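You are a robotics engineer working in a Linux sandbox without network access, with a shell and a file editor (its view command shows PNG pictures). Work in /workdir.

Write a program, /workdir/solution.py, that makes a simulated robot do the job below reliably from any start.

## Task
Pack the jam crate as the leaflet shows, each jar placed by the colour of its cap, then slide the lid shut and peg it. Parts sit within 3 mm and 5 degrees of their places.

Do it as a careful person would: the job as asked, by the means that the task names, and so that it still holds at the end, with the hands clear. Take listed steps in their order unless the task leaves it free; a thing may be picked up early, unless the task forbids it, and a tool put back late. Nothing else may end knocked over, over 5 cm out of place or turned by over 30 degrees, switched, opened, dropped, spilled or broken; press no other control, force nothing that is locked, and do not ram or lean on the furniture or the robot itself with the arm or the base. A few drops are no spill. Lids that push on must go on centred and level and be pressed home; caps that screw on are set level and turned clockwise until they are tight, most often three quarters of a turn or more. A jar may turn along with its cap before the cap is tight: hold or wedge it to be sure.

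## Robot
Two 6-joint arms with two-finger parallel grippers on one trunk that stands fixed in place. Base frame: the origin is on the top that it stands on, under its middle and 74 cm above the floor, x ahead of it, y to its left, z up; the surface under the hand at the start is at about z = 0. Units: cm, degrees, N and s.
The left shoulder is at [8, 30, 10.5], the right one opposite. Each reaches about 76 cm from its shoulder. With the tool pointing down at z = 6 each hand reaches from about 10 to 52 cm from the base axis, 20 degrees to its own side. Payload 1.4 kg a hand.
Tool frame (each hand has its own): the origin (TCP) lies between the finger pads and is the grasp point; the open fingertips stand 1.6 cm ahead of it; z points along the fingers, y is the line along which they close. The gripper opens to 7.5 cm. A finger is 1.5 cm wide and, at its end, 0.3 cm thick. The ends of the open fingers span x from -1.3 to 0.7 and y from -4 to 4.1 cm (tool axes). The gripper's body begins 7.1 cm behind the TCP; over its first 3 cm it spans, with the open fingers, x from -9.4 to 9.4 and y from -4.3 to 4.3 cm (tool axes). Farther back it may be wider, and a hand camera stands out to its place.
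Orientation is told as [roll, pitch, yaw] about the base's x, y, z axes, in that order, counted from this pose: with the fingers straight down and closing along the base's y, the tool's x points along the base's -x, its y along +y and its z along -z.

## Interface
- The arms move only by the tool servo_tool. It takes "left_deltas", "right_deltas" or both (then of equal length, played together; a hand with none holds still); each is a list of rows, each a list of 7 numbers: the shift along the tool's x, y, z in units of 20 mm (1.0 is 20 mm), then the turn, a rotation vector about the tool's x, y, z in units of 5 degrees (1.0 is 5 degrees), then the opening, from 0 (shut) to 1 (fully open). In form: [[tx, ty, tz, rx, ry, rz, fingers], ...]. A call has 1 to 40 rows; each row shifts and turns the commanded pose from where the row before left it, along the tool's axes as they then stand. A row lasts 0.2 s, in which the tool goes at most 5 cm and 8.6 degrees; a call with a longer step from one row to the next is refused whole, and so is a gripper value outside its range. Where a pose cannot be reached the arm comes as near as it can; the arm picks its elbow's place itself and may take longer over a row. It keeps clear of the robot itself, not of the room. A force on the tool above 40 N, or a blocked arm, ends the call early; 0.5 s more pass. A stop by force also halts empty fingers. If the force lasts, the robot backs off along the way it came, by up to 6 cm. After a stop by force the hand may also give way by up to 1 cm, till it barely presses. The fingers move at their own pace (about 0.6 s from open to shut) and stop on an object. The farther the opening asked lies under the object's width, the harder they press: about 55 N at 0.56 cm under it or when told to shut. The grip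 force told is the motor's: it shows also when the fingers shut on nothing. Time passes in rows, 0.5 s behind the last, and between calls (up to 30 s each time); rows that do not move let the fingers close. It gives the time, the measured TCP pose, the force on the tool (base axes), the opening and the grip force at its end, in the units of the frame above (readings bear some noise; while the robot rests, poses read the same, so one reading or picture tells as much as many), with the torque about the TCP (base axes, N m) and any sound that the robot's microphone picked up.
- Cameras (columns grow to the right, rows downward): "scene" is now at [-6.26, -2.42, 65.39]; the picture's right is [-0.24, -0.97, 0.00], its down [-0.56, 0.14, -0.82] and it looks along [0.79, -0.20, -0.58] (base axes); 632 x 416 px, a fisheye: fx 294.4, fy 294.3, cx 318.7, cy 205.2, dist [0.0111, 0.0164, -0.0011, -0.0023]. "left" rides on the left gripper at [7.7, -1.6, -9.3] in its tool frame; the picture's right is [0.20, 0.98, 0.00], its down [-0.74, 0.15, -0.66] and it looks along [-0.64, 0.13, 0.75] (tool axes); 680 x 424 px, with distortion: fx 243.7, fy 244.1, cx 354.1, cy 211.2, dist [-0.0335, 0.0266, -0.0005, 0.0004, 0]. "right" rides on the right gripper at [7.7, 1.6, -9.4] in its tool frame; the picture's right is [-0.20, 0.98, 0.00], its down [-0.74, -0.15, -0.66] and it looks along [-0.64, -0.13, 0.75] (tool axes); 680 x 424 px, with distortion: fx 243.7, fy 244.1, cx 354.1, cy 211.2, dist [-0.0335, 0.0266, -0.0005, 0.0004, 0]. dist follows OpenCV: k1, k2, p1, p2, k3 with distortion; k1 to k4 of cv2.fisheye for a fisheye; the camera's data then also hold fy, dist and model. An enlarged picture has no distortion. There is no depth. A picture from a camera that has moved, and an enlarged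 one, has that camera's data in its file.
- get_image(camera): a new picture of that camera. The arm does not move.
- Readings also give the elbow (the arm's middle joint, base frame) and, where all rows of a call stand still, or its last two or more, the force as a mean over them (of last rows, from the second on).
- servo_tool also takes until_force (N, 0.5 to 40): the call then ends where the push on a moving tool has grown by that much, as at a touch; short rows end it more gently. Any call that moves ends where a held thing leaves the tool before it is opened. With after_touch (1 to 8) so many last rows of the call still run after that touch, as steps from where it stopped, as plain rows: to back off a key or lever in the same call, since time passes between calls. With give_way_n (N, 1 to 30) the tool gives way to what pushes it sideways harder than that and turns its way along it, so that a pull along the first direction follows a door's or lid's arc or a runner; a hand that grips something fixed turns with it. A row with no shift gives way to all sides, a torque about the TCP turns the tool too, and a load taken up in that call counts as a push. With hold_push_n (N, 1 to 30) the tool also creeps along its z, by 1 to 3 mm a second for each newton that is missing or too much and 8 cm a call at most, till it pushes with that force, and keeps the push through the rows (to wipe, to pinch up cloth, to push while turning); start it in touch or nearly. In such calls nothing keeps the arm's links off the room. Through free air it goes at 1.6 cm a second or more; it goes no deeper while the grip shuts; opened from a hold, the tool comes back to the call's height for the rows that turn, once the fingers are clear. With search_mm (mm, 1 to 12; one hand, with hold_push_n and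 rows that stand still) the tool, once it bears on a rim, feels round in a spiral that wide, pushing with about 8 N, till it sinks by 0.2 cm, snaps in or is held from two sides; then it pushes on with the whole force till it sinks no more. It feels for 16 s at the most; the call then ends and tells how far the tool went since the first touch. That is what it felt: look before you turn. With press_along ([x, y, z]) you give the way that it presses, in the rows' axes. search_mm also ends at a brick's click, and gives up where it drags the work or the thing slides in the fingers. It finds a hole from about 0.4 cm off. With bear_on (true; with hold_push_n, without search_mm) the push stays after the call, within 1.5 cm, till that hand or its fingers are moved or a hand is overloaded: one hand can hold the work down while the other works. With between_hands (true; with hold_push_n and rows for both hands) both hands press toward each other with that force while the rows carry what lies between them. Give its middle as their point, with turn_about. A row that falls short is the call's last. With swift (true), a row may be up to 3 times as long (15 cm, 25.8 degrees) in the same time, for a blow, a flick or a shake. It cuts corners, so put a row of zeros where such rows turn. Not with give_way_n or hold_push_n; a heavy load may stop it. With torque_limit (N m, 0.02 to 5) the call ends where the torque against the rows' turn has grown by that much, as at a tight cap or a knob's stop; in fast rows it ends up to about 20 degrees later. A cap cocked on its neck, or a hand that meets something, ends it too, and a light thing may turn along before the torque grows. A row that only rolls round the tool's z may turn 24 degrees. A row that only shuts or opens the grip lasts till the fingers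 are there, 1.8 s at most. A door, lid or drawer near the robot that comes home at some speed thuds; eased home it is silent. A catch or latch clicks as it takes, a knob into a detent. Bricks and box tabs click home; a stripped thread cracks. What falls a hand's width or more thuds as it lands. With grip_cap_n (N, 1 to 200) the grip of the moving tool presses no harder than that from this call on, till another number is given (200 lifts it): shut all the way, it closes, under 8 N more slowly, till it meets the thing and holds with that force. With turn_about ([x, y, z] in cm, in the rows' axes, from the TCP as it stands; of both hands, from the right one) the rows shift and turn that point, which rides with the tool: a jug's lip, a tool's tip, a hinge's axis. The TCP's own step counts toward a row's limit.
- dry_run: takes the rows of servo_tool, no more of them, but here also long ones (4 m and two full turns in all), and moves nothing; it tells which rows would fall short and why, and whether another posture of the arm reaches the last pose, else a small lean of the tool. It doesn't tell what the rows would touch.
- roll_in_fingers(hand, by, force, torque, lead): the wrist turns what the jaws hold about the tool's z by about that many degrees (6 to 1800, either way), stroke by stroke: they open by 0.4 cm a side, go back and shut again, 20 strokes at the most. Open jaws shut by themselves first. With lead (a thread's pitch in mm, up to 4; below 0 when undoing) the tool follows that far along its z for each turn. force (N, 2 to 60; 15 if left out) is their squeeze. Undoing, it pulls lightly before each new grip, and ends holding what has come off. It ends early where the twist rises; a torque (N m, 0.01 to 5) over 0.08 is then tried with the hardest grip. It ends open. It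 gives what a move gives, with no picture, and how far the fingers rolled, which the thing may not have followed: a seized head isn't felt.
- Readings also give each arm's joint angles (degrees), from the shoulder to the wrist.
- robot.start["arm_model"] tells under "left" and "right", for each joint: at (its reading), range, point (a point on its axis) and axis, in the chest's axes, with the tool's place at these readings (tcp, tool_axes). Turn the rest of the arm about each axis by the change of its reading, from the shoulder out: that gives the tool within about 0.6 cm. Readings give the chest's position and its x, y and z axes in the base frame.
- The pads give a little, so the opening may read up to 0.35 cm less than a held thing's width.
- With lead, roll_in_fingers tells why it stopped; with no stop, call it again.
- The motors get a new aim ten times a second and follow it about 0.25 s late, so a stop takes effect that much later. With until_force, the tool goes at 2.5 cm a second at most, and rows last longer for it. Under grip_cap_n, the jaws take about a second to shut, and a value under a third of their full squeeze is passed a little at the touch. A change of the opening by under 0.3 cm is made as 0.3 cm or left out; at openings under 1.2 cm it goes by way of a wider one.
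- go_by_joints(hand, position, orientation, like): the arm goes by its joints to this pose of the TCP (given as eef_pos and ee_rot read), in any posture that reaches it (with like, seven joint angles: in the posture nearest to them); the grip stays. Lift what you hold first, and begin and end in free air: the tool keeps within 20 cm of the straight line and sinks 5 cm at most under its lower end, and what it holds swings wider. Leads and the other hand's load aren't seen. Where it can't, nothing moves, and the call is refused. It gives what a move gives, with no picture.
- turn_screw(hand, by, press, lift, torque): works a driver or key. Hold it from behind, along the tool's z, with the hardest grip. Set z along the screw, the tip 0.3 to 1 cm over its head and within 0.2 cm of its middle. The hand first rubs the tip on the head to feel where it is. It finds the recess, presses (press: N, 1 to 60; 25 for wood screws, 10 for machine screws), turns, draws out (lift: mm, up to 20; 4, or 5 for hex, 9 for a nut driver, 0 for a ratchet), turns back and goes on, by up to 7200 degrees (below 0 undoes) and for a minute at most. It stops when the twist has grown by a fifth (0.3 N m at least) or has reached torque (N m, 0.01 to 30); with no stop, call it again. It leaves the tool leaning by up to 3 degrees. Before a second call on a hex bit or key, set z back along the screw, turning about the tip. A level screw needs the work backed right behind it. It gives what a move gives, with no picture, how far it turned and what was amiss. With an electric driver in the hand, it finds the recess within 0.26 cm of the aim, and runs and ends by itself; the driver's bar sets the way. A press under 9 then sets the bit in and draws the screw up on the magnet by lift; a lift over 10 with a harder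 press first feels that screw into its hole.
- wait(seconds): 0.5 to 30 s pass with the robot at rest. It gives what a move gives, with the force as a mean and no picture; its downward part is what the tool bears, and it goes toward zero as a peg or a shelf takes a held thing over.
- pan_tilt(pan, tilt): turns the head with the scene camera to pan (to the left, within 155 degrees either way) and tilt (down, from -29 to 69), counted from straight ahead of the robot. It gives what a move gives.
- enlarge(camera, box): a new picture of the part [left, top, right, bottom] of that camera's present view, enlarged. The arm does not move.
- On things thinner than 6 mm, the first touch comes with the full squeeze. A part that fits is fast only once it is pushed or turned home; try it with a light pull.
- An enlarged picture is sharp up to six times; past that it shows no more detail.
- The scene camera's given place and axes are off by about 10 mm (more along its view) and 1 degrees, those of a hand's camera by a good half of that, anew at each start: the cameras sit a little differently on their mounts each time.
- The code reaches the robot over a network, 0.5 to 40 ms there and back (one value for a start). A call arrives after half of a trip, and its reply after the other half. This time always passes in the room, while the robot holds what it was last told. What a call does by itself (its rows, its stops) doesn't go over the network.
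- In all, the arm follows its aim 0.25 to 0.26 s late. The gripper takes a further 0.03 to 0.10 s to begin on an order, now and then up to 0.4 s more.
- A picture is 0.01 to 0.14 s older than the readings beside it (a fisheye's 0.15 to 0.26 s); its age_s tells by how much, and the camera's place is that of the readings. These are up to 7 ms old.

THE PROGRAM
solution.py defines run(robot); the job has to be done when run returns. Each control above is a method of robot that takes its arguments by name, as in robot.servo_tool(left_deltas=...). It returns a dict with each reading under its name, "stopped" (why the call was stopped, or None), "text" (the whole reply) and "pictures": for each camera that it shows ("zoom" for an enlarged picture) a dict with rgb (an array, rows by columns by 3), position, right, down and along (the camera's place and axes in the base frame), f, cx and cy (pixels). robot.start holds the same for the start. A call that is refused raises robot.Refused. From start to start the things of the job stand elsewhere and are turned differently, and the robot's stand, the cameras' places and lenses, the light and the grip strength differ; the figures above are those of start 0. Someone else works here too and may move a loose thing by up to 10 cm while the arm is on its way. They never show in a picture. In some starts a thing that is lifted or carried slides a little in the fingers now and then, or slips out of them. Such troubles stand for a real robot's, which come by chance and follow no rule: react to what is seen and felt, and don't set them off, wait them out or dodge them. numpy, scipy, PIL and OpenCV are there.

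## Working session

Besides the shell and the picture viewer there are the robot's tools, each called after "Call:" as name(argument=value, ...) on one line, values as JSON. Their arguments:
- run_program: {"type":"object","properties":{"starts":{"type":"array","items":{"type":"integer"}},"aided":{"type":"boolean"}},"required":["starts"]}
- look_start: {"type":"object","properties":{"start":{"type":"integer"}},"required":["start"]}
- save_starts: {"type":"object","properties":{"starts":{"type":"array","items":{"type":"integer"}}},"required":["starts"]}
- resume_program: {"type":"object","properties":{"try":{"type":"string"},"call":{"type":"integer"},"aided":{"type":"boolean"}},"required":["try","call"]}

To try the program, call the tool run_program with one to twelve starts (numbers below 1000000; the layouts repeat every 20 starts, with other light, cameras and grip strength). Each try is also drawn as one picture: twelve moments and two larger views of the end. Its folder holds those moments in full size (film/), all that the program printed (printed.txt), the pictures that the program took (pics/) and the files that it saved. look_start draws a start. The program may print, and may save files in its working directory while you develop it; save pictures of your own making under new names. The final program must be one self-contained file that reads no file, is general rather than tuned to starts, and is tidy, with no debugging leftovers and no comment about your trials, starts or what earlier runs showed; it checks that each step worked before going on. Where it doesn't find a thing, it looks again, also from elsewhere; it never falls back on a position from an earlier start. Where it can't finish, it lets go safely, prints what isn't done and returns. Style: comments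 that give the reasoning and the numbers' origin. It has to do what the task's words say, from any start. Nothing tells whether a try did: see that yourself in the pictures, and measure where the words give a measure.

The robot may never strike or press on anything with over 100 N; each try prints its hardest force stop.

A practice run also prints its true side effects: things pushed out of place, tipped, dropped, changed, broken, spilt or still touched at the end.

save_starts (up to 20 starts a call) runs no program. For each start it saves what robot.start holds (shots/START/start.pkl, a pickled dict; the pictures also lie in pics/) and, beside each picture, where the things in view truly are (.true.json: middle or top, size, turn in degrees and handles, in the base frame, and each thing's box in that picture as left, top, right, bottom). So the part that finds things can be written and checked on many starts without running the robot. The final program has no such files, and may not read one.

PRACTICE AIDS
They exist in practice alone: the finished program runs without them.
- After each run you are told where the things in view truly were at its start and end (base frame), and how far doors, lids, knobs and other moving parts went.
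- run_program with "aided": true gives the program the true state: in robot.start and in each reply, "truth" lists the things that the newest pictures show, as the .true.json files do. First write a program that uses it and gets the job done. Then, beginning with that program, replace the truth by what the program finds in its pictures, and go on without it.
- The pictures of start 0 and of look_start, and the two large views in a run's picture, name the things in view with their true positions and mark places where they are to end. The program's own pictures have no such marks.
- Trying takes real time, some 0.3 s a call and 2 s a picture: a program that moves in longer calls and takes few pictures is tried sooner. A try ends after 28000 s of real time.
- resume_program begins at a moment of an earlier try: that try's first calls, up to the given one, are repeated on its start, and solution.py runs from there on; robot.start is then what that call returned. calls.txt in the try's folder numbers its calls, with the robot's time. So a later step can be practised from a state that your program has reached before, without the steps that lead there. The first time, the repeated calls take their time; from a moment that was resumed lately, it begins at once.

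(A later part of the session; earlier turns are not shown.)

```bash
cd /workdir && cat src/h_job.py
```

```text
# ---------------------------------------------------------------- the job

# The leaflet's cells, as (cell along the crate from its closed end, side): with the open end
# to the right, red, yellow and purple go into the far row and then green, orange and blue into the near one.
# Each row's middle jar comes last, since the fingers that set an end jar down need its room.
CELLS = {"red": (-1, 1), "purple": (1, 1), "yellow": (0, 1), "green": (-1, -1), "blue": (1, -1), "orange": (0, -1)}

UPRIGHT = np.array([1.0, 1.0, 0.03, 0.1, 0.1, 3.0])  # sigmas of a thing that stands about where it is thought
NUDGED = np.array([0.12, 0.12, 0, 0, 0, 0.6])  # how far rubbing parts may have pushed the crate
SLID = np.array([0.4, 0.02, 0.5, 0.5, 7, 0.3])  # how a part may slide and turn between the pads
WORK_YAW = -90.0  # the crate is packed with its open end toward the parts tray, where the lid has room
TABLE = (8, 50, -42, 48)  # the part of the table that is searched: x from, to, y from, to
CLEAR_Z = 10.2  # carried things pass at this height, over the crate's rim and the jars


class Lost(Trouble):
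    """A thing is not where it was believed to be."""


class Part(Thing):
    """A thing to be fitted: by which arm, how it is gripped and where it belongs in the crate."""

    def __init__(self, belief, name, shape, arm, grip, width, opening, place, holder=None):
        super().__init__(belief, name, shape)
        self.arm, self.grip, self.width, self.opening = arm, grip, width, opening
        self.place, self.holder, self.fitted = place, holder, False
        self.round, self.kind, self.source = bool(shape.drums), name.split()[-1], None
        self.weight = {"jar": 1.0, "lid": 0.25}.get(self.kind, 0.0)
        self.radius = float(np.abs(shape.corners[:, :2]).max())

    @property
    def waiting(self):
        return not self.fitted and self.arm.held is not self

    @property
    def gripped(self):
        """Whether the shut fingers stand at the part's width; their pads give by about 1 mm."""
        return abs(self.arm.gap - self.width + 0.1) < 0.09 + 0.08 * self.width


def grip_pose(x, tip_z, lean, heading=180.0):
    """The tool in a thing's frame, with the middle of its fingertips at x and tip_z."""
    T = tool_pose((x, 0, tip_z), heading, lean)
    return T @ pose((-0.15, 0, -1.6))


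class Job:
    def __init__(self, robot):
        belief = self.belief = Belief()
        self.head = Head(robot, belief)
        self.right, self.left = right, left = Arm(robot, belief, "right"), Arm(robot, belief, "left")
        self.crate = Thing(belief, "crate", crate_shape())
        self.parts_tray = Thing(belief, "parts tray", tray_shape(14, 13.5, 2.2), 8)
        self.jar_tray = Thing(belief, "jar tray", tray_shape(9, 13.5, 1.6), 8)
        self.long = Part(belief, "long divider", divider_shape(9, (-NOTCH_X, NOTCH_X), 2.6, DIVIDER_TALL), right,
                         grip_pose(0, DIVIDER_TALL - 2.0, 15), DIVIDER_THICK, 2.4,
                         flat(0, 0, FLOOR), flat(0, 10.5, TRAY_FLOOR))
        # A short divider is gripped off its middle, where the long one will cross it.
        self.shorts = [Part(belief, f"{n} short divider", divider_shape(5.95, (0,), 0, 2.6), right,
                            grip_pose(2.1, DIVIDER_TALL - 1.8, 20), DIVIDER_THICK, 2.0,
                            flat(side * NOTCH_X, 0, FLOOR, -90), flat(side * 6.8, 5.0, TRAY_FLOOR))
                       for n, side in (("first", -1), ("second", 1))]
        # Between a cap and the high closed end there is no room for a finger, so there the fingers
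        # stand upright across the cell's diagonal, their flaring sides toward the crate's middle.
        self.jars = [Part(belief, f"{colour} jar", jar_shape(), left,
                          grip_pose(0, JAR_TALL - (0.9 if along > 0 else 1.1), 0 if along < 0 else 20, 0),
                          2 * CAP_RADIUS, 6.6, flat(along * CELL_X, side * CELL_Y, FLOOR, -45 * side if along < 0 else 90))
                     for colour, (along, side) in CELLS.items()]
        self.lid = Part(belief, "lid", lid_shape(), right, grip_pose(1.8, LID_THICK + 0.45, 15), 1.56, 4.0,
                        flat(CRATE_X - LID_X, 0, SILL + 0.02), flat(-2.2, -5.5, 1.8))
        self.peg = Part(belief, "peg", peg_shape(), right, grip_pose(0, PEG_TALL - 1.25, 15), 2 * HEAD_RADIUS, 4.0,
                        flat(PEG_X, 0, SILL + LID_THICK - HEAD_FOOT), flat(10.8, -6.0, TRAY_FLOOR))
        self.working = None
        self.kit = [self.long, *self.shorts, self.lid, self.peg]
        self.things = [self.crate, self.parts_tray, self.jar_tray, *self.kit, *self.jars]
        for arm in (right, left):
            arm.fingers.shape = finger_shape(arm.gap)
            fit = self.fit(arm.fingers, arm.camera, Picture(robot.start["pictures"][arm.side]))
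            if fit.share > 0.6:
                fit.accept()

    # ------------------------------------------------------------ looking

    def screens(self, camera, thing):
        """All that may stand between a camera and a thing."""
        screens = [(t.shape, t.seen_from(camera), 0.03) for t in self.things if t is not thing and t.known]
        for arm in (self.right, self.left):
            hand = arm.fingers.seen_from(camera)
            if thing is not arm.fingers:
                screens.append((finger_shape(arm.gap), hand, 0.1))
            if camera is not arm.camera:
                screens.append((arm.limbs(), hand, 0.0))
        return screens

    def fit(self, thing, camera, picture, **options):
        return Fit(thing, camera, picture, self.screens(camera, thing), **options)

    def match(self, thing, camera, picture):
        """Correct the belief by how a thing shows in a picture: True if seen, False if missing, None if hidden.

        Clutter alone gives a share of about 0.5, the thing itself 0.7 to 1. That a thing has moved is
        believed only where nothing else can pass for it: in the fingers, or if it is the crate.
        """
        fit = self.fit(thing, camera, picture)
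        if fit.count < 12:
            return None
        leeway = SLID if thing.parent is camera.parent else 6 * NUDGED if thing is self.crate and fit.count > 150 else None
        if leeway is not None and (fit.share < 0.9 or fit.oddness > 15):
            moved = self.fit(thing, camera, picture, leeway=leeway)
            if moved.count > 0.7 * fit.count and moved.merit > max(fit.merit + 0.05, 0.7):
                fit = moved
        if fit.share < (0.74 if thing is self.crate else 0.65) or fit.oddness > 40:
            return False if fit.count > 60 else None
        fit.accept()
        return True

    def locate(self, thing, camera, picture):
        """Like match, for a thing whose place was only guessed; so the picture says nothing of the camera's."""
        fit = self.fit(thing, camera, picture)
        if fit.count < 12 or fit.share < (0.7 if thing.roughness == 1 else 0.6):
            thing.rest = None
            raise Lost(f"the {thing.name} is not to be seen")
        thing.loosen([30, 30, 0, 0, 0, 0 if thing.shape.drums else 60])
        fit.accept()

    def see(self, arm, *needed, aids=()):
        """Take a picture with a hand's camera; aids are further things that help to place that camera."""
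        picture = arm.look()
        for thing in aids:
            self.match(thing, arm.camera, picture)
        for thing in needed:
            if not self.match(thing, arm.camera, picture):
                raise Lost(f"the {thing.name} is not where it should be")
        return picture

    def cap_share(self, jar, camera, picture):
        """How much of the place where a jar's cap should show has that cap's colour."""
        pixels = picture.pixels(carry(jar.seen_from(camera), CAP_DISC))
        return float(picture.sample(pixels[None], coloured(picture, jar.name.split()[0])).mean())

    def oversee(self, *things):
        """A second view from the head, which sees lengths that the hand's camera sees end-on."""
        corners = np.vstack([carry(thing.pose(), thing.shape.corners) for thing in things])[:, :2]
        centre = (corners.min(0) + corners.max(0)) / 2
        picture = self.head.look(centre, 1.5 + np.linalg.norm(corners - centre, axis=1).max())
        return [self.match(thing, self.head.camera, picture) for thing in things]

    def park(self, arm):
        arm.swing(arm.eased(tool_pose((25, 39 if arm is self.left else -39, 17), 0, 10)))

    def find(self, thing, overview, area, yaws):
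        """Search an area in the head's overview, then make sure in a close picture."""
        guesses = []
        for T in sweep(overview, self.head.camera.pose(), thing.shape, [flat(0, 0, 0, yaw) for yaw in yaws], area, 4):
            thing.put(None, T, UPRIGHT)
            fit = self.fit(thing, self.head.camera, overview)
            guesses.append((fit.merit, T))
        T = max(guesses, key=lambda guess: guess[0])[1]
        picture = self.head.look(T[:2, 3], 3 + np.linalg.norm(thing.shape.corners[:, :2], axis=1).max())
        shares = []
        for flip in (0, 180):
            thing.put(None, T @ flat(0, 0, 0, flip), UPRIGHT)
            shares.append(self.fit(thing, self.head.camera, picture).share)
        thing.put(None, T @ flat(0, 0, 0, 180 * int(np.argmax(shares))), UPRIGHT)
        self.locate(thing, self.head.camera, picture)
        return picture

    def survey(self):
        """With both hands out of the way, find from the head whatever is not where it was last seen."""
        self.park(self.right)
        self.park(self.left)
        self.head.turn_to(0, 58)
        overview = self.head.look((32, 0), 45)

        def missing(things):
            return not all(thing.known for thing in things) or not all(self.oversee(*things))

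        if missing([self.crate]):
            self.find(self.crate, overview, (14, 46, -16, 20), range(0, 360, 5))
        kit, jars = ([part for part in parts if part.waiting] for parts in (self.kit, self.jars))
        if kit and missing(kit):
            self.find_kit(overview, kit)
        if jars and missing(jars):
            self.find_jars(overview, jars)

    def find_kit(self, overview, kit):
        """The parts stand in holders on their tray, so they are sought together with it."""
        tray, rim = self.parts_tray, self.parts_tray.shape
        tray.shape = joined([(rim, np.eye(4))] + [(part.shape, part.holder) for part in kit])
        for part in kit:
            part.rest = None
        try:
            picture = self.find(tray, overview, (20, 44, -40, -10), range(0, 360, 4))
        finally:
            tray.shape = rim
        for part in kit:
            part.put(tray, part.holder, [0.15, 0.15, 0.03, 0.5, 0.1, 0.6])
        for part in kit:
            self.match(part, self.head.camera, picture)

    def find_jar(self, jar, overview):
        """Find a jar anywhere on the table by its outline and its cap's colour."""
        camera, rest = self.head.camera, flat(0, 0, TRAY_FLOOR / 2)
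        paint = coloured(overview, jar.name.split()[0]), CAP_DISC
        for T in sweep(overview, camera.pose(), jar.shape, [rest], TABLE, 3, paint):
            jar.put(None, T, [0.8, 0.8, TRAY_FLOOR / 2, 0.1, 0.1, 0.01])
            picture = self.head.look(T[:2, 3], 9)
            if self.cap_share(jar, camera, picture) > 0.5 and self.fit(jar, camera, picture).share > 0.7:
                return self.locate(jar, camera, picture)
        jar.rest = None
        raise Lost(f"the {jar.name} is not to be seen")

    def find_jars(self, overview, jars):
        """The jars are sought before their tray, since they hide much of its rim."""
        tray = self.jar_tray
        for jar in jars:
            jar.rest = None
        for jar in jars:
            self.find_jar(jar, overview)
        if not tray.known:
            x, y = np.median([jar.pose()[:2, 3] for jar in jars], axis=0)
            self.find(tray, overview, (x - 6, x + 6, y - 6, y + 6), range(0, 180, 4))
        for jar in jars:
            on_tray = all(np.abs(jar.seen_from(tray)[:2, 3]) < tray.shape.corners.max(0)[:2])
            jar.assume(None, lambda T: [T[2, 3] - TRAY_FLOOR * on_tray], [0.05])

    # ------------------------------------------------------------ bringing the crate round

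    def work_place(self):
        """Where the crate can turn freely between the trays, near enough for both hands."""
        def free(point):
            gaps = [length(point) - 5.5]
            for thing in self.things:
                if thing is not self.crate and thing.parent is None and thing.known:
                    local = carry(inverse(thing.pose()), (*point, 0))[:2]
                    gaps.append(length(np.maximum(np.abs(local) - np.abs(thing.shape.corners[:, :2]).max(0), 0)))
            return min(gaps) - np.hypot(CRATE_X, CRATE_Y)
        points = [np.array([x, y]) for x in np.arange(22, 27, 0.5) for y in np.arange(-5, 9, 0.25)]
        return max(points, key=lambda point: min(free(point), 1.2) - 0.12 * length(point - (23, 2.5)))

    def drag_plan(self, place):
        """The arm, the grip on a wall and the crate's poses that bring it farthest toward its work pose."""
        start = self.crate.pose()
        yaw, spin = yaw_of(start), wrap(WORK_YAW - yaw_of(start))
        wall_y, wall_x = (CRATE_Y + INNER_Y) / 2, (CRATE_X + INNER_X) / 2
        walls = [flat(0, wall_y), flat(0, -wall_y), flat(-wall_x, 0, 0, 90)]
        depth = 1.2 if any(jar.fitted for jar in self.jars) else 2.6  # the fingers stay over the caps
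        for share in (1, 0.6, 0.3, 0):
            steps = int(np.ceil(abs(share * spin) / 20))
            poses = [flat(*start[:2, 3], 0, yaw), flat(*place, 0, yaw)]
            poses += [flat(*place, 0, yaw + share * spin * (k + 1) / steps) for k in range(steps)]
            plans = []
            for arm in [arm for arm in (self.right, self.left) if arm.held is None]:
                for wall in walls:
                    for heading in (0, 180):
                        grip = wall @ grip_pose(0, RIM - depth, 12, heading)
                        tools = [pose((0, 0, 4)) @ poses[0] @ grip] + [T @ grip for T in poses] + [pose((0, 0, 4)) @ poses[-1] @ grip]
                        plans.append((arm.room(*tools), arm, grip, poses))
            best = max(plans, key=lambda plan: plan[0])
            if best[0] > 4:
                return best[1:]
        raise Trouble("no grip on the crate is in reach")

    def bring_crate(self):
        for _ in range(4):
            place = self.work_place()
            now = self.crate.pose()
            if length(now[:2, 3] - place) < 1.5 and abs(wrap(yaw_of(now) - WORK_YAW)) < 4:
                return
            arm, grip, poses = self.drag_plan(place)
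            self.view_crate(arm)
            arm.set_gap(3.2)
            arm.swing(arm.eased(pose((0, 0, 7)) @ self.crate.pose() @ grip))
            self.see(arm, self.crate)
            arm.go(arm.eased(pose((0, 0, 3.8)) @ self.crate.pose() @ grip))
            self.see(arm, self.crate)
            arm.go(self.crate.pose() @ grip, pace=1.0)
            arm.set_gap(0)
            if not 0.6 < arm.gap < 1.7:
                raise Lost("the fingers missed the crate's wall")
            self.crate.hang_on(arm)
            arm.go(*[T @ grip for T in poses[1:]], pace=1.2, learn=False)
            self.set_crate_down()
            arm.set_gap(3.2)
            arm.go(arm.eased(pose((0, 0, 4)) @ arm.pose()), arm.eased(pose((0, 0, 7)) @ arm.pose()))
            self.see(arm, self.crate)
            self.park(arm)
        raise Trouble("the crate does not come round")

    def set_crate_down(self):
        now = self.crate.pose()
        self.crate.put(None, flat(*now[:2, 3], 0, yaw_of(now)), UPRIGHT * [0.5, 0.5, 1, 1, 1, 1])

    def view_crate(self, arm):
        """Look at the whole crate from the arm's own side."""
        centre = self.crate.pose()[:3, 3]
        heading = arm.chain.bearing(centre)
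        arm.opening = 1.0
        arm.swing(arm.eased(flat(*centre[:2], 0, heading) @ tool_pose((-7, 0, 18), 0, 15)))
        # Had the crate been moved, the hand's picture alone would pass that off as an error of the arm.
        if self.oversee(self.crate) == [False]:
            raise Lost("the crate is not where it should be")
        self.see(arm, self.crate)
```

```bash
cd /workdir && cat src/i_steps.py src/j_run.py
```

```text
    # ------------------------------------------------------------ picking up

    def aids_for(self, part):
        """Large things near a part, which tell where the camera is before the part itself is sought."""
        if part in self.jars:
            return [jar for jar in self.jars if jar is not part and not jar.fitted]
        return [other for other in (self.lid,) if other is not part and not other.fitted]

    def approach(self, part, T):
        """The tool's poses for a part at T: a first look from 8 cm, a second just over it, and the grip.

        A divider is hard to tell from other lines when it is seen on edge, so the first look is from its side.
        """
        grip = T @ part.grip
        aside = 4.5 * np.sign(T[:2, 1] @ (part.arm.chain.foot - T[:2, 3])) * T[:3, 1] * (part.kind == "divider")
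        return [part.arm.eased(pose(aside + [0, 0, 8.5]) @ grip), pose((0, 0, 3.0)) @ grip, grip]

    def lifted(self, part, T, tool):
        """The tool's pose that has a part, now at T, high enough to be carried."""
        rise = pose((0, 0, CLEAR_Z - T[2, 3]))
        return part.arm.eased(rise @ tool, (rise @ T)[:3, 3], part.radius)

    def choose_grip(self, part):
        """Turn a symmetrical part's frame so that its grip lies best in reach."""
        def merit(spin):
            T = part.pose() @ flat(0, 0, 0, spin)
            try:
                first, second, grip = self.approach(part, T)
                lean = length(turn_of(inverse(grip) @ self.lifted(part, T, grip)))
                return min(part.arm.room(grip, second), 15) - lean / 2 - abs(spin) / 100
            except Trouble:
                return -180
        spins = (0,) if part is self.lid else (0, 180) if part.kind == "divider" else range(-160, 181, 20)
        part.respin(max(spins, key=merit))

    def pick(self, part):
        arm = part.arm
        self.choose_grip(part)
        arm.opening = part.opening / FULL_GAP
        arm.swing(self.approach(part, part.pose())[0])
        picture = self.see(arm, part, aids=self.aids_for(part))
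        if part.kind == "jar" and self.cap_share(part, arm.camera, picture) < 0.4:
            part.rest = None
            raise Lost(f"the jar under the hand is not the {part.name}")
        arm.go(self.approach(part, part.pose())[1])
        self.see(arm, part)
        arm.go(part.pose() @ part.grip, pace=0.8)
        arm.settle(part.pose() @ part.grip, 0.15)
        self.see(arm, part)
        arm.set_gap(0)
        if not part.gripped:
            raise Lost(f"the fingers missed the {part.name}")
        self.take_in_hand(part)
        free = pose((0, 0, 2.6)) @ arm.pose()
        arm.go(free, pace=0.6, learn=False, load=part.weight)
        # The soft arm stays well behind if more than the part hangs on it.
        if not part.gripped or length((free - arm.pose())[:3, 3]) > 0.8:
            self.put_back(part)
            raise Lost(f"the {part.name} does not come free")
        arm.go(self.lifted(part, part.pose(), arm.pose()))
        self.see(arm, part)

    def take_in_hand(self, part):
        """The shut fingers centre a part and lay it flat against their pads."""
        arm = part.arm
        arm.held, part.source = part, part.pose()
        part.hang_on(arm)
        part.loosen([0.04, 0.3, 0.04, 2.0, 0.4, 0.01 if part.round else 2.0])
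        middle = carry(part.grip, (0, 0, 1.0))
        part.assume(arm, lambda T: (carry(T, middle)[1], T[1, 2], 0 if part.round else T[1, 0]), (0.04, 0.01, 0.006))

    def put_back(self, part):
        """Set a held part down where it was taken from."""
        arm = part.arm
        tool = part.source @ inverse(part.seen_from(arm))
        if length((tool - arm.pose())[:2, 3]) > 3:
            arm.swing(self.lifted(part, part.source, tool), pace=2.2)
        arm.go(pose((0, 0, 2.6)) @ tool, tool, pace=0.6, learn=False)
        arm.follow([arm.angles] * 3, load=0.0)
        arm.set_gap(part.opening)
        arm.held, part.parent, part.rest = None, None, None
        self.withdraw(arm)

    # ------------------------------------------------------------ putting in

    def tool_for(self, part, offset):
        """The tool's pose that has the held part at its place, moved by offset (six numbers, the crate's axes)."""
        T = pose(part.place[:3, 3] + offset[:3], turn(offset[3:]) @ part.place[:3, :3])
        return self.crate.pose() @ T @ inverse(part.seen_from(part.arm))

    def offset(self, part):
        """How far a part is from its place: a shift and a turn in the crate's axes."""
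        T = part.seen_from(self.crate)
        return np.r_[T[:3, 3] - part.place[:3, 3], turn_of(T[:3, :3] @ part.place[:3, :3].T)]

    def hover(self, part, offset):
        T = self.tool_for(part, np.array(offset, float))
        return part.arm.eased(T, (T @ part.seen_from(part.arm))[:3, 3], part.radius)

    def bring(self, part):
        """Carry a part over its place, or the lid in front of its grooves."""
        offset = self.lid_offset(-2.0, rise=2.0) if part is self.lid else (0, 0, CLEAR_Z - part.place[2, 3], 0, 0, 0)
        part.arm.swing(self.hover(part, offset), pace=2.2)
        self.look_at(part)

    def look_at(self, part):
        """Measure a held part against the crate from the hand and from the head; each hides some from one of them.

        The part may have crept in the fingers since the last look.
        """
        arm = part.arm
        if not part.gripped:
            raise Lost(f"the {part.name} has slipped out of the fingers")
        part.loosen([0.05, 0.01, 0.05, 0.1, 0.5, 0.01] if part.round else [0.05, 0.01, 0.05, 0.2, 0.8, 0.1])
        near = self.match(self.crate, arm.camera, self.see(arm, part))
        # The gripper hides the small parts from the head.
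        far = self.oversee(self.crate, *[part] * (part in (self.long, self.lid)))[0]
        if near is False or far is False or not (near or far):
            raise Lost("the crate is not where it should be")

    def line_up(self, part, goal, tolerance):
        """Hold a part at an offset from its place, till it looks to be within tolerance of it."""
        arm = part.arm
        arm.go(self.hover(part, goal), pace=0.6)
        self.look_at(part)
        arm.settle(self.hover(part, goal), tolerance, part.radius)

    def height(self, part):
        """How far the highest corner of a part's foot is over its place."""
        corners = part.shape.corners
        foot = corners[corners[:, 2] < corners[:, 2].min() + 0.01]
        return float((carry(part.seen_from(self.crate), foot) - carry(part.place, foot))[:, 2].max())

    def sink(self, part, edge, aside, sway):
        """Lower a part past an edge that lies this far over its place. Tells whether it got past.

        The arm is a spring of under 1 N per mm, so aiming 6 mm beyond the edge presses with about 5 N.
        If the part catches, it is rubbed about on the edge with half of that.
        """
        arm = part.arm
        goal = np.array(aside, float) + [0, 0, edge - 0.6, 0, 0, 0]
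        for size in (0, 0.7, 1.0, 1.3):
            if size:
                phases = np.linspace(0, 2 * np.pi, 31)[1:]
                rubs = [goal + [0, 0, 0.25, 0, 0, 0] + size * np.array([sway[0] * np.sin(2 * a), sway[1] * np.sin(3 * a),
                                                                       0, 0, 0, sway[2] * np.sin(a)]) for a in phases]
                arm.follow(arm.path_to([self.tool_for(part, rub) for rub in rubs]))
            arm.go(self.tool_for(part, goal), pace=0.3, learn=False)
            if self.height(part) < edge - 0.3:
                return True
        return False

    def enter(self, part, edge, tolerance, aside=(0,) * 6, sway=(0.25, 0.25, 0)):
        """Get a part past an edge; where it stays caught, lift it off, measure again and retry."""
        for _ in range(5):
            self.line_up(part, np.array(aside, float) + [0, 0, edge + 0.45, 0, 0, 0], tolerance)
            entered = self.sink(part, edge, aside, sway)
            self.crate.loosen(NUDGED)
            if entered:
                return
        raise Trouble(f"the {part.name} does not go in")

    def seat(self, part, tolerance=1.0):
        """Set a part down on its place with a light push; where it lands aside, again with that allowed for."""
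        arm, aside = part.arm, np.zeros(6)
        for attempt in range(4):
            if attempt:
                aside[:2] -= 0.7 * self.offset(part)[:2]
                arm.go(self.tool_for(part, aside + [0, 0, 0.6, 0, 0, 0]), pace=0.5, learn=False)
            for push in (0.15, 1.0):
                arm.go(self.tool_for(part, aside - [0, 0, push, 0, 0, 0]), pace=0.5, learn=False)
                if self.offset(part)[2] < 0.4:
                    break
            else:
                raise Trouble(f"the {part.name} does not go down")
            if length(self.offset(part)[:2]) < tolerance:
                break
        arm.follow([arm.angles] * 3, load=0.0)

    def let_go(self, part, gap):
        arm = part.arm
        arm.set_gap(gap)
        arm.held = None
        part.put(self.crate, part.place, [0.15, 0.15, 0.05, 0.5, 0.5, 0.01 if part.round else 0.7])
        self.crate.loosen(NUDGED)
        part.fitted = True
        self.withdraw(arm)
        self.see(arm, self.crate, part)

    def withdraw(self, arm):
        """Take an empty hand straight up, out of whatever it is in."""
        arm.go(pose((0, 0, 2.5)) @ arm.pose(), pace=0.8, learn=False, load=0.0)
        arm.go(arm.eased(pose((0, 0, 16 - arm.pose()[2, 3])) @ arm.pose()))

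    def insert_divider(self, part):
        # Square to the walls a divider has 1 mm of play; turned askew it passes the rim with 4 mm.
        skew = 16 if part is self.long else 20
        skew = max(skew, -skew, key=lambda angle: part.arm.room(self.hover(part, (0, 0, RIM, 0, 0, angle))))
        self.enter(part, RIM - FLOOR, 0.2, (0, 0, 0, 0, 0, skew))
        edge = GUIDE_TOP - FLOOR if part is self.long else DIVIDER_TALL
        part.arm.go(self.hover(part, (0, 0, edge + 0.7, 0, 0, skew)), pace=0.5, learn=False)
        if part is self.long:
            self.enter(part, edge, 0.08, sway=(0, 0.25, 1.3))
        else:
            self.enter(part, edge, 0.15, sway=(0.25, 0, 0))
            part.arm.go(self.hover(part, (0, 0, DIVIDER_TALL / 2, 0, 0, 0)), pace=0.5, learn=False)
        self.seat(part)
        self.let_go(part, part.opening)

    def insert_jar(self, part):
        inward = -np.sign(part.place[:2, 3].round())
        self.enter(part, RIM - FLOOR, 0.2, (*0.25 * inward, 0, 0, 0, 0))
        self.enter(part, DIVIDER_TALL, 0.15)
        self.line_up(part, (0, 0, 0.7, 0, 0, 0), 0.1)
        self.seat(part, 0.13)
        # Round a middle jar the fingers open till their backs, 0.45 thick, have its neighbours in their places.
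        self.let_go(part, part.width + 0.35 if inward[0] else 2 * (CELL_X - CAP_RADIUS - 0.45))

    # ------------------------------------------------------------ closing

    def lid_offset(self, depth, aside=0.0, rise=0.0, dip=0.0):
        """The lid's offset when its nose is this deep in the crate and dips by an angle."""
        return np.array([2 * LID_X - depth, aside, rise + LID_X * np.sin(np.radians(dip)), 0, -dip, 0])

    def lid_depth(self):
        return 2 * LID_X - self.offset(self.lid)[0]

    def start_lid(self, lid):
        """Get the nose into the grooves, which leave it 1 mm of play up and down. Tells whether it is in.

        It comes a little high, touches the lips and slides down them onto the sill; failing that it is rubbed about.
        """
        arm = lid.arm
        self.line_up(lid, self.lid_offset(-0.7, 0, 0.15, 1.0), 0.08)
        way = [self.lid_offset(0.3, 0, 0.15, 1.0), self.lid_offset(0.5, 0, -0.1, 1.0), self.lid_offset(0.7, 0, 0, 1.0)]
        arm.go(*[self.tool_for(lid, goal) for goal in way], pace=0.1, learn=False)
        for size in (0.25, 0.35, 0.45):
            if self.lid_depth() > 0.45:
                break
            rubs = [self.lid_offset(0.55, 0.6 * size * np.sin(3 * a), size * np.sin(2 * a), 1.0)
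                    for a in np.linspace(0, 2 * np.pi, 37)[1:]]
            arm.follow(arm.path_to([self.tool_for(lid, rub) for rub in rubs + way[-1:]]))
        if self.lid_depth() > 0.45:
            arm.go(self.tool_for(lid, self.lid_offset(1.8, 0, 0, 0.5)), pace=0.3, learn=False)
        self.crate.loosen(NUDGED)
        self.look_at(lid)
        return self.lid_depth() > 1.1

    def insert_lid(self, lid):
        arm = lid.arm
        if not any(self.start_lid(lid) for _ in range(6)):
            raise Trouble("the lid does not enter its grooves")
        for depth in (6, 12, 18.5, 2 * LID_X + 0.4):
            arm.go(self.tool_for(lid, self.lid_offset(depth)), pace=0.6, learn=False, load=0.0)
            self.crate.loosen(NUDGED)
            self.look_at(lid)
        self.let_go(lid, lid.opening)

    def insert_peg(self, peg):
        self.enter(peg, HEAD_FOOT, 0.06, sway=(0.25, 0.25, 0))
        self.seat(peg)
        self.let_go(peg, peg.opening)
    # ------------------------------------------------------------ the whole job

    def fit_part(self, part, insert):
        if part.fitted:
            return
        if self.working is not part.arm:
            self.park(self.left if part.arm is self.right else self.right)
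            self.working = part.arm
            if part.waiting:
                self.view_crate(part.arm)
        if part.waiting:
            self.pick(part)
        self.bring(part)
        insert(part)

    def pack(self):
        """Do whatever is left, in the leaflet's order."""
        self.survey()
        self.working = None
        if not self.lid.fitted:
            self.bring_crate()
        for divider in (self.long, *self.shorts):
            self.fit_part(divider, self.insert_divider)
        for jar in self.jars:
            self.fit_part(jar, self.insert_jar)
        self.fit_part(self.lid, self.insert_lid)
        self.fit_part(self.peg, self.insert_peg)
        self.park(self.right)
        self.oversee(self.crate, self.lid, self.peg)

    def recover(self):
        """Get both hands into free air after some trouble; a part that is still gripped is kept."""
        for arm in (self.right, self.left):
            part = arm.held
            if part is not None and part.gripped:
                if part is self.lid and self.lid_depth() > -1 and self.height(part) < 1:
                    arm.go(self.tool_for(part, self.lid_offset(-2.0)), pace=0.6, learn=False)
                if part.pose()[2, 3] < CLEAR_Z - 3:
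                    arm.go(pose((0, 0, CLEAR_Z - 2 - part.pose()[2, 3])) @ arm.pose(), pace=0.6, learn=False)
                arm.go(self.lifted(part, part.pose(), arm.pose()), load=part.weight)
                if self.match(part, arm.camera, arm.look()):
                    continue
                self.put_back(part)
            elif part is not None:
                arm.held, part.parent, part.rest = None, None, None
            if self.crate.parent is arm:
                self.set_crate_down()
            if arm.opening == 0:
                arm.set_gap(arm.gap + 0.8)
            if arm.pose()[2, 3] < 14:
                self.withdraw(arm)
            # What was learnt about this arm may rest on a thing that had been moved.
            self.belief.fade(arm.parts, 0.0, arm.ERRORS)


def run(robot):
    job = Job(robot)
    for attempt in range(4):
        try:
            if attempt:
                job.recover()
            return job.pack()
        except Trouble as trouble:
            print("Trouble:", trouble)
    print("Not done:", ", ".join(part.name for part in job.kit + job.jars if not part.fitted))
```

```bash
cd /workdir && cat debug.py build.sh ed.py ev.sh lg.sh rs.sh; cat dims3.py; cat mock.py | head -120; ls runs
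```

```text
# ---- development aids
import pickle, time as _time, os as _os
np.set_printoptions(precision=2, suppress=True, linewidth=200)
LOGF = open('log.txt', 'w')
def log(*a): print(*a, file=LOGF, flush=True)
class Spy:
    last_truth = None
    def __init__(s, robot): s._r, s.n, s.start, s.Refused, s.truth, s.replies, s.t = robot, 0, robot.start, robot.Refused, {}, [], 0
    def __getattr__(s, name):
        def call(**kw):
            r = getattr(s._r, name)(**kw); s.n += 1; s.t = r.get('time', s.t)
            if r.get('stopped'): log(s.n, 'STOPPED', r['stopped'])
            extra = [l for l in r['text'].split('\n') if any(w in l for w in ('sound', 'heard', 'thud', 'click', 'out of reach', 'microphone'))]
            if extra: log(s.n, 'TEXT', extra)
            if 'pictures' in r and r['pictures']: s.last_truth = r.get('truth')
            s.replies.append((name, {k: v for k, v in r.items() if k != 'pictures'}))
            return r
        return call
NAMES = {'crate': 'jam crate', 'red jar': 'strawberry', 'yellow jar': 'quince', 'purple jar': 'plum', 'green jar': 'gooseberry', 'orange jar': 'apricot', 'blue jar': 'blueberry', 'lid': 'sliding lid', 'peg': 'lid peg', 'long divider': 'long div', 'first short divider': 'short div', 'second short divider': 'short div'}
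def true_of(thing):
    tr = getattr(SPY, 'last_truth', None)
    if isinstance(tr, dict): tr = tr.get('things')
    c = [t for t in (tr or []) if NAMES.get(thing.name, '?') in t['name'] and 'leaflet' not in t['name']]
    mid = carry(thing.pose(), (thing.shape.corners.min(0) + thing.shape.corners.max(0)) / 2)
    return min(c, key=lambda t: length(np.array(t['centre']) - mid), default=None), mid
_Fit_init, _Fit_accept = Fit.__init__, Fit.accept
DRAWN = {}
def _init(self, thing, camera, picture, screens, leeway=(0,) * 6, **kw):
    t = _time.time(); _Fit_init(self, thing, camera, picture, screens, leeway, **kw)
    log(f'{SPY.n:4d} fit {thing.name:16s} share {self.share:.2f} n {self.count:3d} odd {self.oddness:5.1f} shift', self.shift, 'LOOSE' if np.any(leeway) else '', f'{_time.time() - t:.1f}s')
    self._pic, self._screens = picture, screens
def _accept(self):
    _Fit_accept(self); p = self._pic
    if np.any(self.leeway): log(SPY.n, 'MOVED', self.thing.name, self.shift)
    if not hasattr(p, 'drawn'): p.drawn = cv2.resize(p.rgb[:, :, ::-1].copy(), None, fx=1.5, fy=1.5, interpolation=cv2.INTER_CUBIC); p.number = SPY.n
    P, _, _ = self.thing.shape.samples(p, self.pose, 4, self._screens)
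    for u in (p.pixels(carry(self.pose, P)) + .5) * 1.5 - .5: cv2.circle(p.drawn, (int(round(u[0])), int(round(u[1]))), 1, (255, 255, 0), -1)
    cv2.imwrite(f'ov_{p.number:03d}.jpg', p.drawn)
    t, mid = true_of(self.thing)
    if t is not None and JOB:
        c, _ = true_of(JOB[0].crate); rel = ''
        if c is not None and self.thing is not JOB[0].crate and JOB[0].crate.rest is not None:
            mine = carry(inverse(JOB[0].crate.pose()), mid); C = flat(*c['centre'][:2], 0, c['yaw'])
            rel = f"in crate {mine} true {carry(inverse(C), t['centre'])} yaw {t.get('yaw')} tilt {t.get('tilt')}"
        log('         ok: world err', mid - t['centre'], f"yaw err {wrap(yaw_of(self.thing.pose()) - (t.get('yaw') or 0), 180):.1f}", rel)
Fit.__init__, Fit.accept = _init, _accept
JOB = []
def probe(j, tag, *parts, box=None):
    if box is None: j.head.look(j.crate.pose()[:2, 3], 13)
    else: j.head.look(carry(j.crate.pose(), box[0])[:2], box[1])
    c, _ = true_of(j.crate); C = flat(*c['centre'][:2], 0, c['yaw']); out = []
    for p in parts:
        t, mid = true_of(p)
        if t: out.append(f"| {p.name[:3]} {(carry(inverse(C), t['centre']) - p.place[:3, 3])[:2]}" + (f" yaw {wrap(t['yaw'] - c['yaw'] - 90, 180)}" if 'short' in p.name else ''))
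    log(SPY.n, 'PROBE', tag, 'crate', c['centre'][:2], c['yaw'], *out)
def frames_of(j):
    d = {t.name: t for t in j.things}; d.update(mount=j.head.mount, zoom=j.head.camera)
    for a in (j.left, j.right): d.update({a.side: a, a.side + 'cam': a.camera, a.side + 'fing': a.fingers})
    return d
def checkpoint(j):
    d = frames_of(j); names = {id(f): n for n, f in d.items()}; st = dict(x=j.belief.x, spread=j.belief.spread, wide=j.head.wide.__dict__, n=SPY.n, frames={})
    for n, f in d.items():
        if isinstance(f, Arm): st['frames'][n] = dict({k: v for k, v in f.__dict__.items() if k in 'load lag lag_spread angles opening aim aim_known reading gap force'.split()}, held=f.held and f.held.name)
        else: st['frames'][n] = dict(own=f.own, parent=names.get(id(f.parent)), rest=f.rest, fitted=getattr(f, 'fitted', None))
    pickle.dump(st, open(f'ck_{SPY.n:03d}.pkl', 'wb'))
def restore(robot, folder, n):
    robot.start = pickle.load(open(f'{folder}/start.pkl', 'rb')); pickle.dump(robot.start, open('start.pkl', 'wb'))
    j = Job(robot); st = pickle.load(open(f'{folder}/ck_{n:03d}.pkl', 'rb')); d = frames_of(j); robot.n = n
    j.belief.x, j.belief.spread = st['x'], st['spread']; j.head.wide = Picture.__new__(Picture); j.head.wide.__dict__.update(st['wide'])
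    for k, v in st['frames'].items():
        d[k].__dict__.update({a: d.get(b) if a in ('parent', 'held') else b for a, b in v.items()})
    return j
def _trace(cls, name):
    f = getattr(cls, name)
    def g(self, *a, **k):
        log(f'{SPY.n:4d} t={SPY.t:.0f} >', name, *[getattr(x, 'name', getattr(x, 'side', x if np.isscalar(x) else '')) for x in a])
        if name.startswith(('pick', 'insert_', 'recover')): checkpoint(self)
        r = f(self, *a, **k)
        if name in ('sink', 'seat', 'line_up'): log('       ', name, r, 'offset', self.offset(a[0]), f'height {self.height(a[0]):.2f}')
        if name == 'let_go' and 'jar' in a[0].name and SPY.last_truth: probe(self, 'jars', *[p for p in self.jars if p.fitted], *self.shorts)
        return r
    setattr(cls, name, g)
for _n in 'survey bring_crate view_crate pick bring line_up insert_divider insert_jar insert_lid insert_peg start_lid recover sink seat let_go'.split():
    if hasattr(Job, _n): _trace(Job, _n)
_go = Arm.go
def _g(self, *poses, **k):
    _go(self, *poses, **k); T = self.pose(); W = poses[-1]
    log(f'{SPY.n:4d} go {self.side}', W[:3, 3], 'miss', T[:3, 3] - W[:3, 3], turn_of(T @ inverse(W)), 'F', self.force, 'gap', self.gap)
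Arm.go = _g
LAGS = []; _ll = Arm.learn_lag
def _l(self, lags, causes, travel):
    LAGS.append((self.side, self.held and self.held.name, lags, causes, travel, self.chain.levers(self.angles, (0, 0, 3.5)))); _ll(self, lags, causes, travel)
Arm.learn_lag = _l
_Job_init = Job.__init__
def _ji(self, robot): _Job_init(self, robot); JOB.append(self)
Job.__init__ = _ji
_print = print
def print(*a, **k):
    if 'file' not in k: _print(SPY.n, *a); log(SPY.n, 'PRINT', *a)
    else: _print(*a, **k)
_cs = Job.cap_share
def _c(self, jar, *a): r = _cs(self, jar, *a); log(SPY.n, 'cap', jar.name, round(r, 2)); return r
Job.cap_share = _c
_run = run
def run(robot):
    global SPY
    SPY = Spy(robot); t = _time.time(); pickle.dump(robot.start, open('start.pkl', 'wb'))
    try: _run(SPY)
    finally:
        log('real time', round(_time.time() - t)); pickle.dump(SPY.replies, open('replies.pkl', 'wb')); pickle.dump(LAGS, open('lags.pkl', 'wb'))
#!/bin/bash
cd /workdir; if [ "$1" = final ]; then cat src/*.py > solution.py; else cat src/*.py debug.py > solution.py; fi
def sub(f,old,new):
    f='/workdir/'+f; s=open(f).read(); assert s.count(old)==1,(f,s.count(old),old); open(f,'w').write(s.replace(old,new))
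def cut(f,start,end,new):
    """replace from start up to (not including) end"""
    f='/workdir/'+f; s=open(f).read(); i=s.index(start); j=len(s) if end is None else s.index(end,i+1); open(f,'w').write(s[:i]+new+s[j:])
#!/bin/bash
# ev.sh RUN : notable events of each try
for d in /workdir/runs/$1*; do echo "== $(basename $d)"; grep -h 'PRINT\|MOVED\|STOPPED\|TEXT\|sink False\|real time' $d/log.txt | sed -e 's/  */ /g' -e 's/\[ /[/g' -e 's/ \]/]/g' | cut -c1-220 | head -${2:-14}; grep -h PROBE $d/log.txt | tail -1 | sed -e 's/  */ /g' -e 's/\[ /[/g' -e 's/ \]/]/g' -e 's/.*PROBE jars crate//'; done
#!/bin/bash
# lg.sh RUN from to : compact log
awk -v a=$2 -v b=$3 '{n=$1+0; if($1 ~ /^[0-9]+$/) cur=n; if(cur>=a && cur<=b) print}' runs/$1*/log.txt | sed -e 's/  */ /g' -e 's/\[ /[/g' -e 's/ \]/]/g' -e 's/ [0-9.]*s$//' -e 's/ ok: world err.*yaw err [-0-9.]*/   ok/' | grep -v '^   ok *$' | cut -c1-170
#!/bin/bash
# rs.sh RUNDIR N 'python statements using j' : build a resuming solution.py
cd /workdir
printf '\n\ndef run(robot):\n    j = restore(robot, "/workdir/runs/%s", %s)\n    %s\n' "$1" "$2" "$3" > e5.py
cat src/*.py e5.py debug.py > solution.py
import dims
from dims import *
def load(name):
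    out=[]
    for d in glob.glob('runs/019*/fits.pkl'):
        F=pickle.load(open(d,'rb')); P=[f for f in F if f[0]==name]
        for i,f in enumerate(P):
            cr=[g for g in F if g[0]=='crate' and g[2]==f[2]]
            out.append(dict(p=Picture(loadpic(f[2])),T=f[3],scr=[(Shape([],s),T,m+.05) for s,T,m in f[6]],n=f[1],path=f[2],crate=cr[0] if cr else None,i=i-len(P)))
    return out
def peg(D):
    drums=[(D['r'],.1,D['f']),(D['R'],D['f'],D['c'])]
    return Shape([ring(D['R'],D['c']),ring(D['t'],3.7),ring(D['R'],D['f']),ring(D['r'],D['tip'])],[drum(D['r'],0.02,D['f']),drum(*drums[1])+ring(D['t'],3.7,count=12)],drums)
V=load('peg'); F=[v for v in V if v['i']>=-2]
for v in F: print(v['path'][-24:],six_of(inverse(v['crate'][3])@v['T']).round(2))
# head sizes with the pose tied to the crate
from scipy.optimize import minimize
def cost(D,V,poses):
    S=peg(D); c=0
    for v,T in zip(V,poses):
        P,Dr,num=S.samples(v['p'],T,2,v['scr']); u,nr=outline(v['p'],T,P,Dr); off,st=crossings(v['p'],u,nr,2)
        c-=(np.minimum(st/.05,1.5)*np.exp(-.5*(off/.8)**2)).max(1).mean()
    return c/len(V)
D=dict(r=.4,R=.8,f=2.1,c=3.4,t=.5,tip=0.)
poses=[v['crate'][3]@flat(9.8,0,6.43) for v in F]
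for k,g in (('f',np.arange(1.8,2.25,.05)),('c',np.arange(3.2,3.55,.05)),('t',np.arange(.45,.66,.025)),('R',np.arange(.74,.86,.02))):
    cs=[cost({**D,k:x},F,poses) for x in g]; D[k]=g[np.argmin(cs)]; print(k,D[k].round(2),np.round(cs,3))
H=[v for v in V if -5<=v['i']<-2]
dimfit(H+F,peg,dict(D),['r','f','c','t','R'])
"""Kinematic smoke test: perfect arms, fits that confirm the belief. usage: mock.py layouts.."""
import sys,pickle,json,os,traceback,time
import numpy as np
src=open('/workdir/solution.py').read()
os.makedirs('/tmp/mock',exist_ok=True); os.chdir('/tmp/mock')
G={}; exec(compile(src,'/workdir/solution.py','exec'),G); globals().update({k:v for k,v in G.items() if not k.startswith('__')})
def fake_search(sight,spread,**k):
    n=len(sight.samples(np.zeros(6))[0])
    return np.zeros(6),np.linalg.inv(np.linalg.inv(spread)+np.eye(6)*100),(1.0,n)
G['search']=fake_search
def fake_refine(sights,x,spread,*a,**k):
    x,c,s=fake_search(sights[0],spread); return x,c,(s,)
G['refine']=fake_refine
JAM=dict(red='strawberry',yellow='quince',purple='plum',green='gooseberry',orange='apricot',blue='blueberry')
G['coloured']=lambda picture,colour: colour
G['Job'].cap_share=lambda *a: 1.0
def fake_sweep(picture,camera,shape,poses,area,count,paint=None):
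    ext=np.ptp(shape.corners,axis=0)
    if paint: return [flat(*t['centre'][:2],.4) for t in TR if JAM[paint[0]] in t['name']]
    t=min([t for t in TR if t.get('size') and 'divider' not in t['name']],key=lambda t:abs(np.array(t['size'][:2])-ext[:2]).sum())
    return [flat(*t['centre'][:2],0,t['yaw'])]
G['sweep']=fake_sweep
class Refused(Exception): pass
class Robot:
    Refused=Refused
    def __init__(s,n):
        s.start=pickle.load(open(f'/workdir/shots/{n}/start.pkl','rb')); s.ch={k:Chain(s.start,k) for k in ('left','right')}
        s.q={k:c.rest.copy() for k,c in s.ch.items()}; s.T={k:c.tool for k,c in s.ch.items()}; s.gap=dict(left=7.5,right=7.5); s.t=0; s.calls=0; s.pics=0
        s.scene=json.load(open('/workdir/runs/009_start16/pics/008_scene.json')); s.scene['rgb']=np.zeros((416,632,3),np.uint8)
        s.zoom=json.load(open('/workdir/runs/009_start16/pics/009_zoom.json')); s.zoom['rgb']=np.zeros((632,632,3),np.uint8); s.low=99
    def reply(s):
        r=dict(stopped=None,text='',time=s.t); s.calls+=1
        for k in s.T:
            r[k+'_eef_pos']=s.T[k][:3,3].tolist(); r[k+'_ee_rot']=Rotation.from_matrix(s.T[k][:3,:3]@DOWN).as_euler('xyz',degrees=True).tolist()
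            q=np.zeros(7); q[s.ch[k].real]=s.q[k]; r[k+'_joint angles']=q.tolist(); r[k+'_force']=[0,0,0]; r[k+'_finger_gap']=s.gap[k]; r[k+'_finger_force']=0
        return r
    def to(s,k,T):
        q=s.ch[k].solve(T,s.q[k]); assert q is not None and s.ch[k].room(q)>-.01,('reach',k,T[:3,3],q)
        s.q[k],s.T[k]=q,T
    def servo_tool(s,**kw):
        for k in s.T:
            rows=kw.get(k+'_deltas',[]); assert len(rows)<=40
            for r in rows:
                r=np.array(r); assert length(r[:3])*2<=5.001 and length(r[3:6])*5<=8.6,r
                s.to(k,s.T[k]@nudge(np.r_[r[:3]*2,r[3:6]*5])); s.t+=.2
                w=0
                if G['JOB']:
                    J=G['JOB'][-1]; a=getattr(J,k); tcp=a.pose_at(s.q[k],J.belief.x)[:3,3]
                    if tcp[2]<8.5 and abs(carry(inverse(J.crate.pose()),tcp)[:2]-0).max()>6 and not J.long.fitted and length(tcp[:2]-J.crate.pose()[:2,3])<11: w=1.0
                    for p in J.kit+J.jars:
                        if p.rest is not None and (length((p.pose()@p.grip)[:3,3]-tcp)<(2.5 if 'jar' in p.name else 1.2) or p is a.held): w=p.width
                s.gap[k]=max(r[6]*7.5,w if s.gap[k]>=w-1e-6 else 0)
        s.t+=.5; return s.reply()
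    def go_by_joints(s,hand,position,orientation,**k):
        s.to(hand,pose(position,Rotation.from_euler('xyz',orientation,degrees=True).as_matrix()@DOWN)); return s.reply()
    def pan_tilt(s,**k): return s.reply()
    def wait(s,seconds): s.t+=seconds; return s.reply()
    def get_image(s,camera): s.pics+=1; return dict(text='',pictures={camera:s.scene if camera=='scene' else s.start['pictures'][camera]})
    def enlarge(s,camera,box): s.pics+=1; return dict(text='',pictures={'zoom':s.zoom if camera=='scene' else s.start['pictures'][camera]})
G['Fit'].accept=G['_Fit_accept']
_ai=Arm.__init__
def ai(self,*a): _ai(self,*a); self.lag[:]=0; self.lag_spread*=1e-6
Arm.__init__=ai
for n in map(int,sys.argv[1:]):
    TR=[]
    for f in ('scene','left','right'): TR+=[t for t in json.load(open(f'/workdir/shots/{n}/pics/000_{f}.true.json'))['things'] if not any(t['centre']==u['centre'] for u in TR)]
    G['JOB'].clear(); r=Robot(n); t=time.time()
    try: G['run'](r)
    except Exception: G['_print'](''.join(traceback.format_exc().splitlines(True)[-7:]))
    G['_print']('layout',n,'robot time',round(r.t),'calls',r.calls,'pics',r.pics,'cpu',round(time.time()-t))
002_start0
003_start0
004_start3
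005_start19
005_start3
006_start0
007_start3
008_start3
009_start16
009_start18
009_start4
010_start16
011_start18
012_start16
013_start16
014_start3
015_start3
016_start3
017_start1
017_start2
017_start5
017_start7
018_start0
018_start10
018_start4
018_start6
018_start8
018_start9
019_start20
019_start23
019_start24
019_start31
019_start32
019_start33
019_start34
019_start35
019_start36
019_start37
019_start38
019_start39
```

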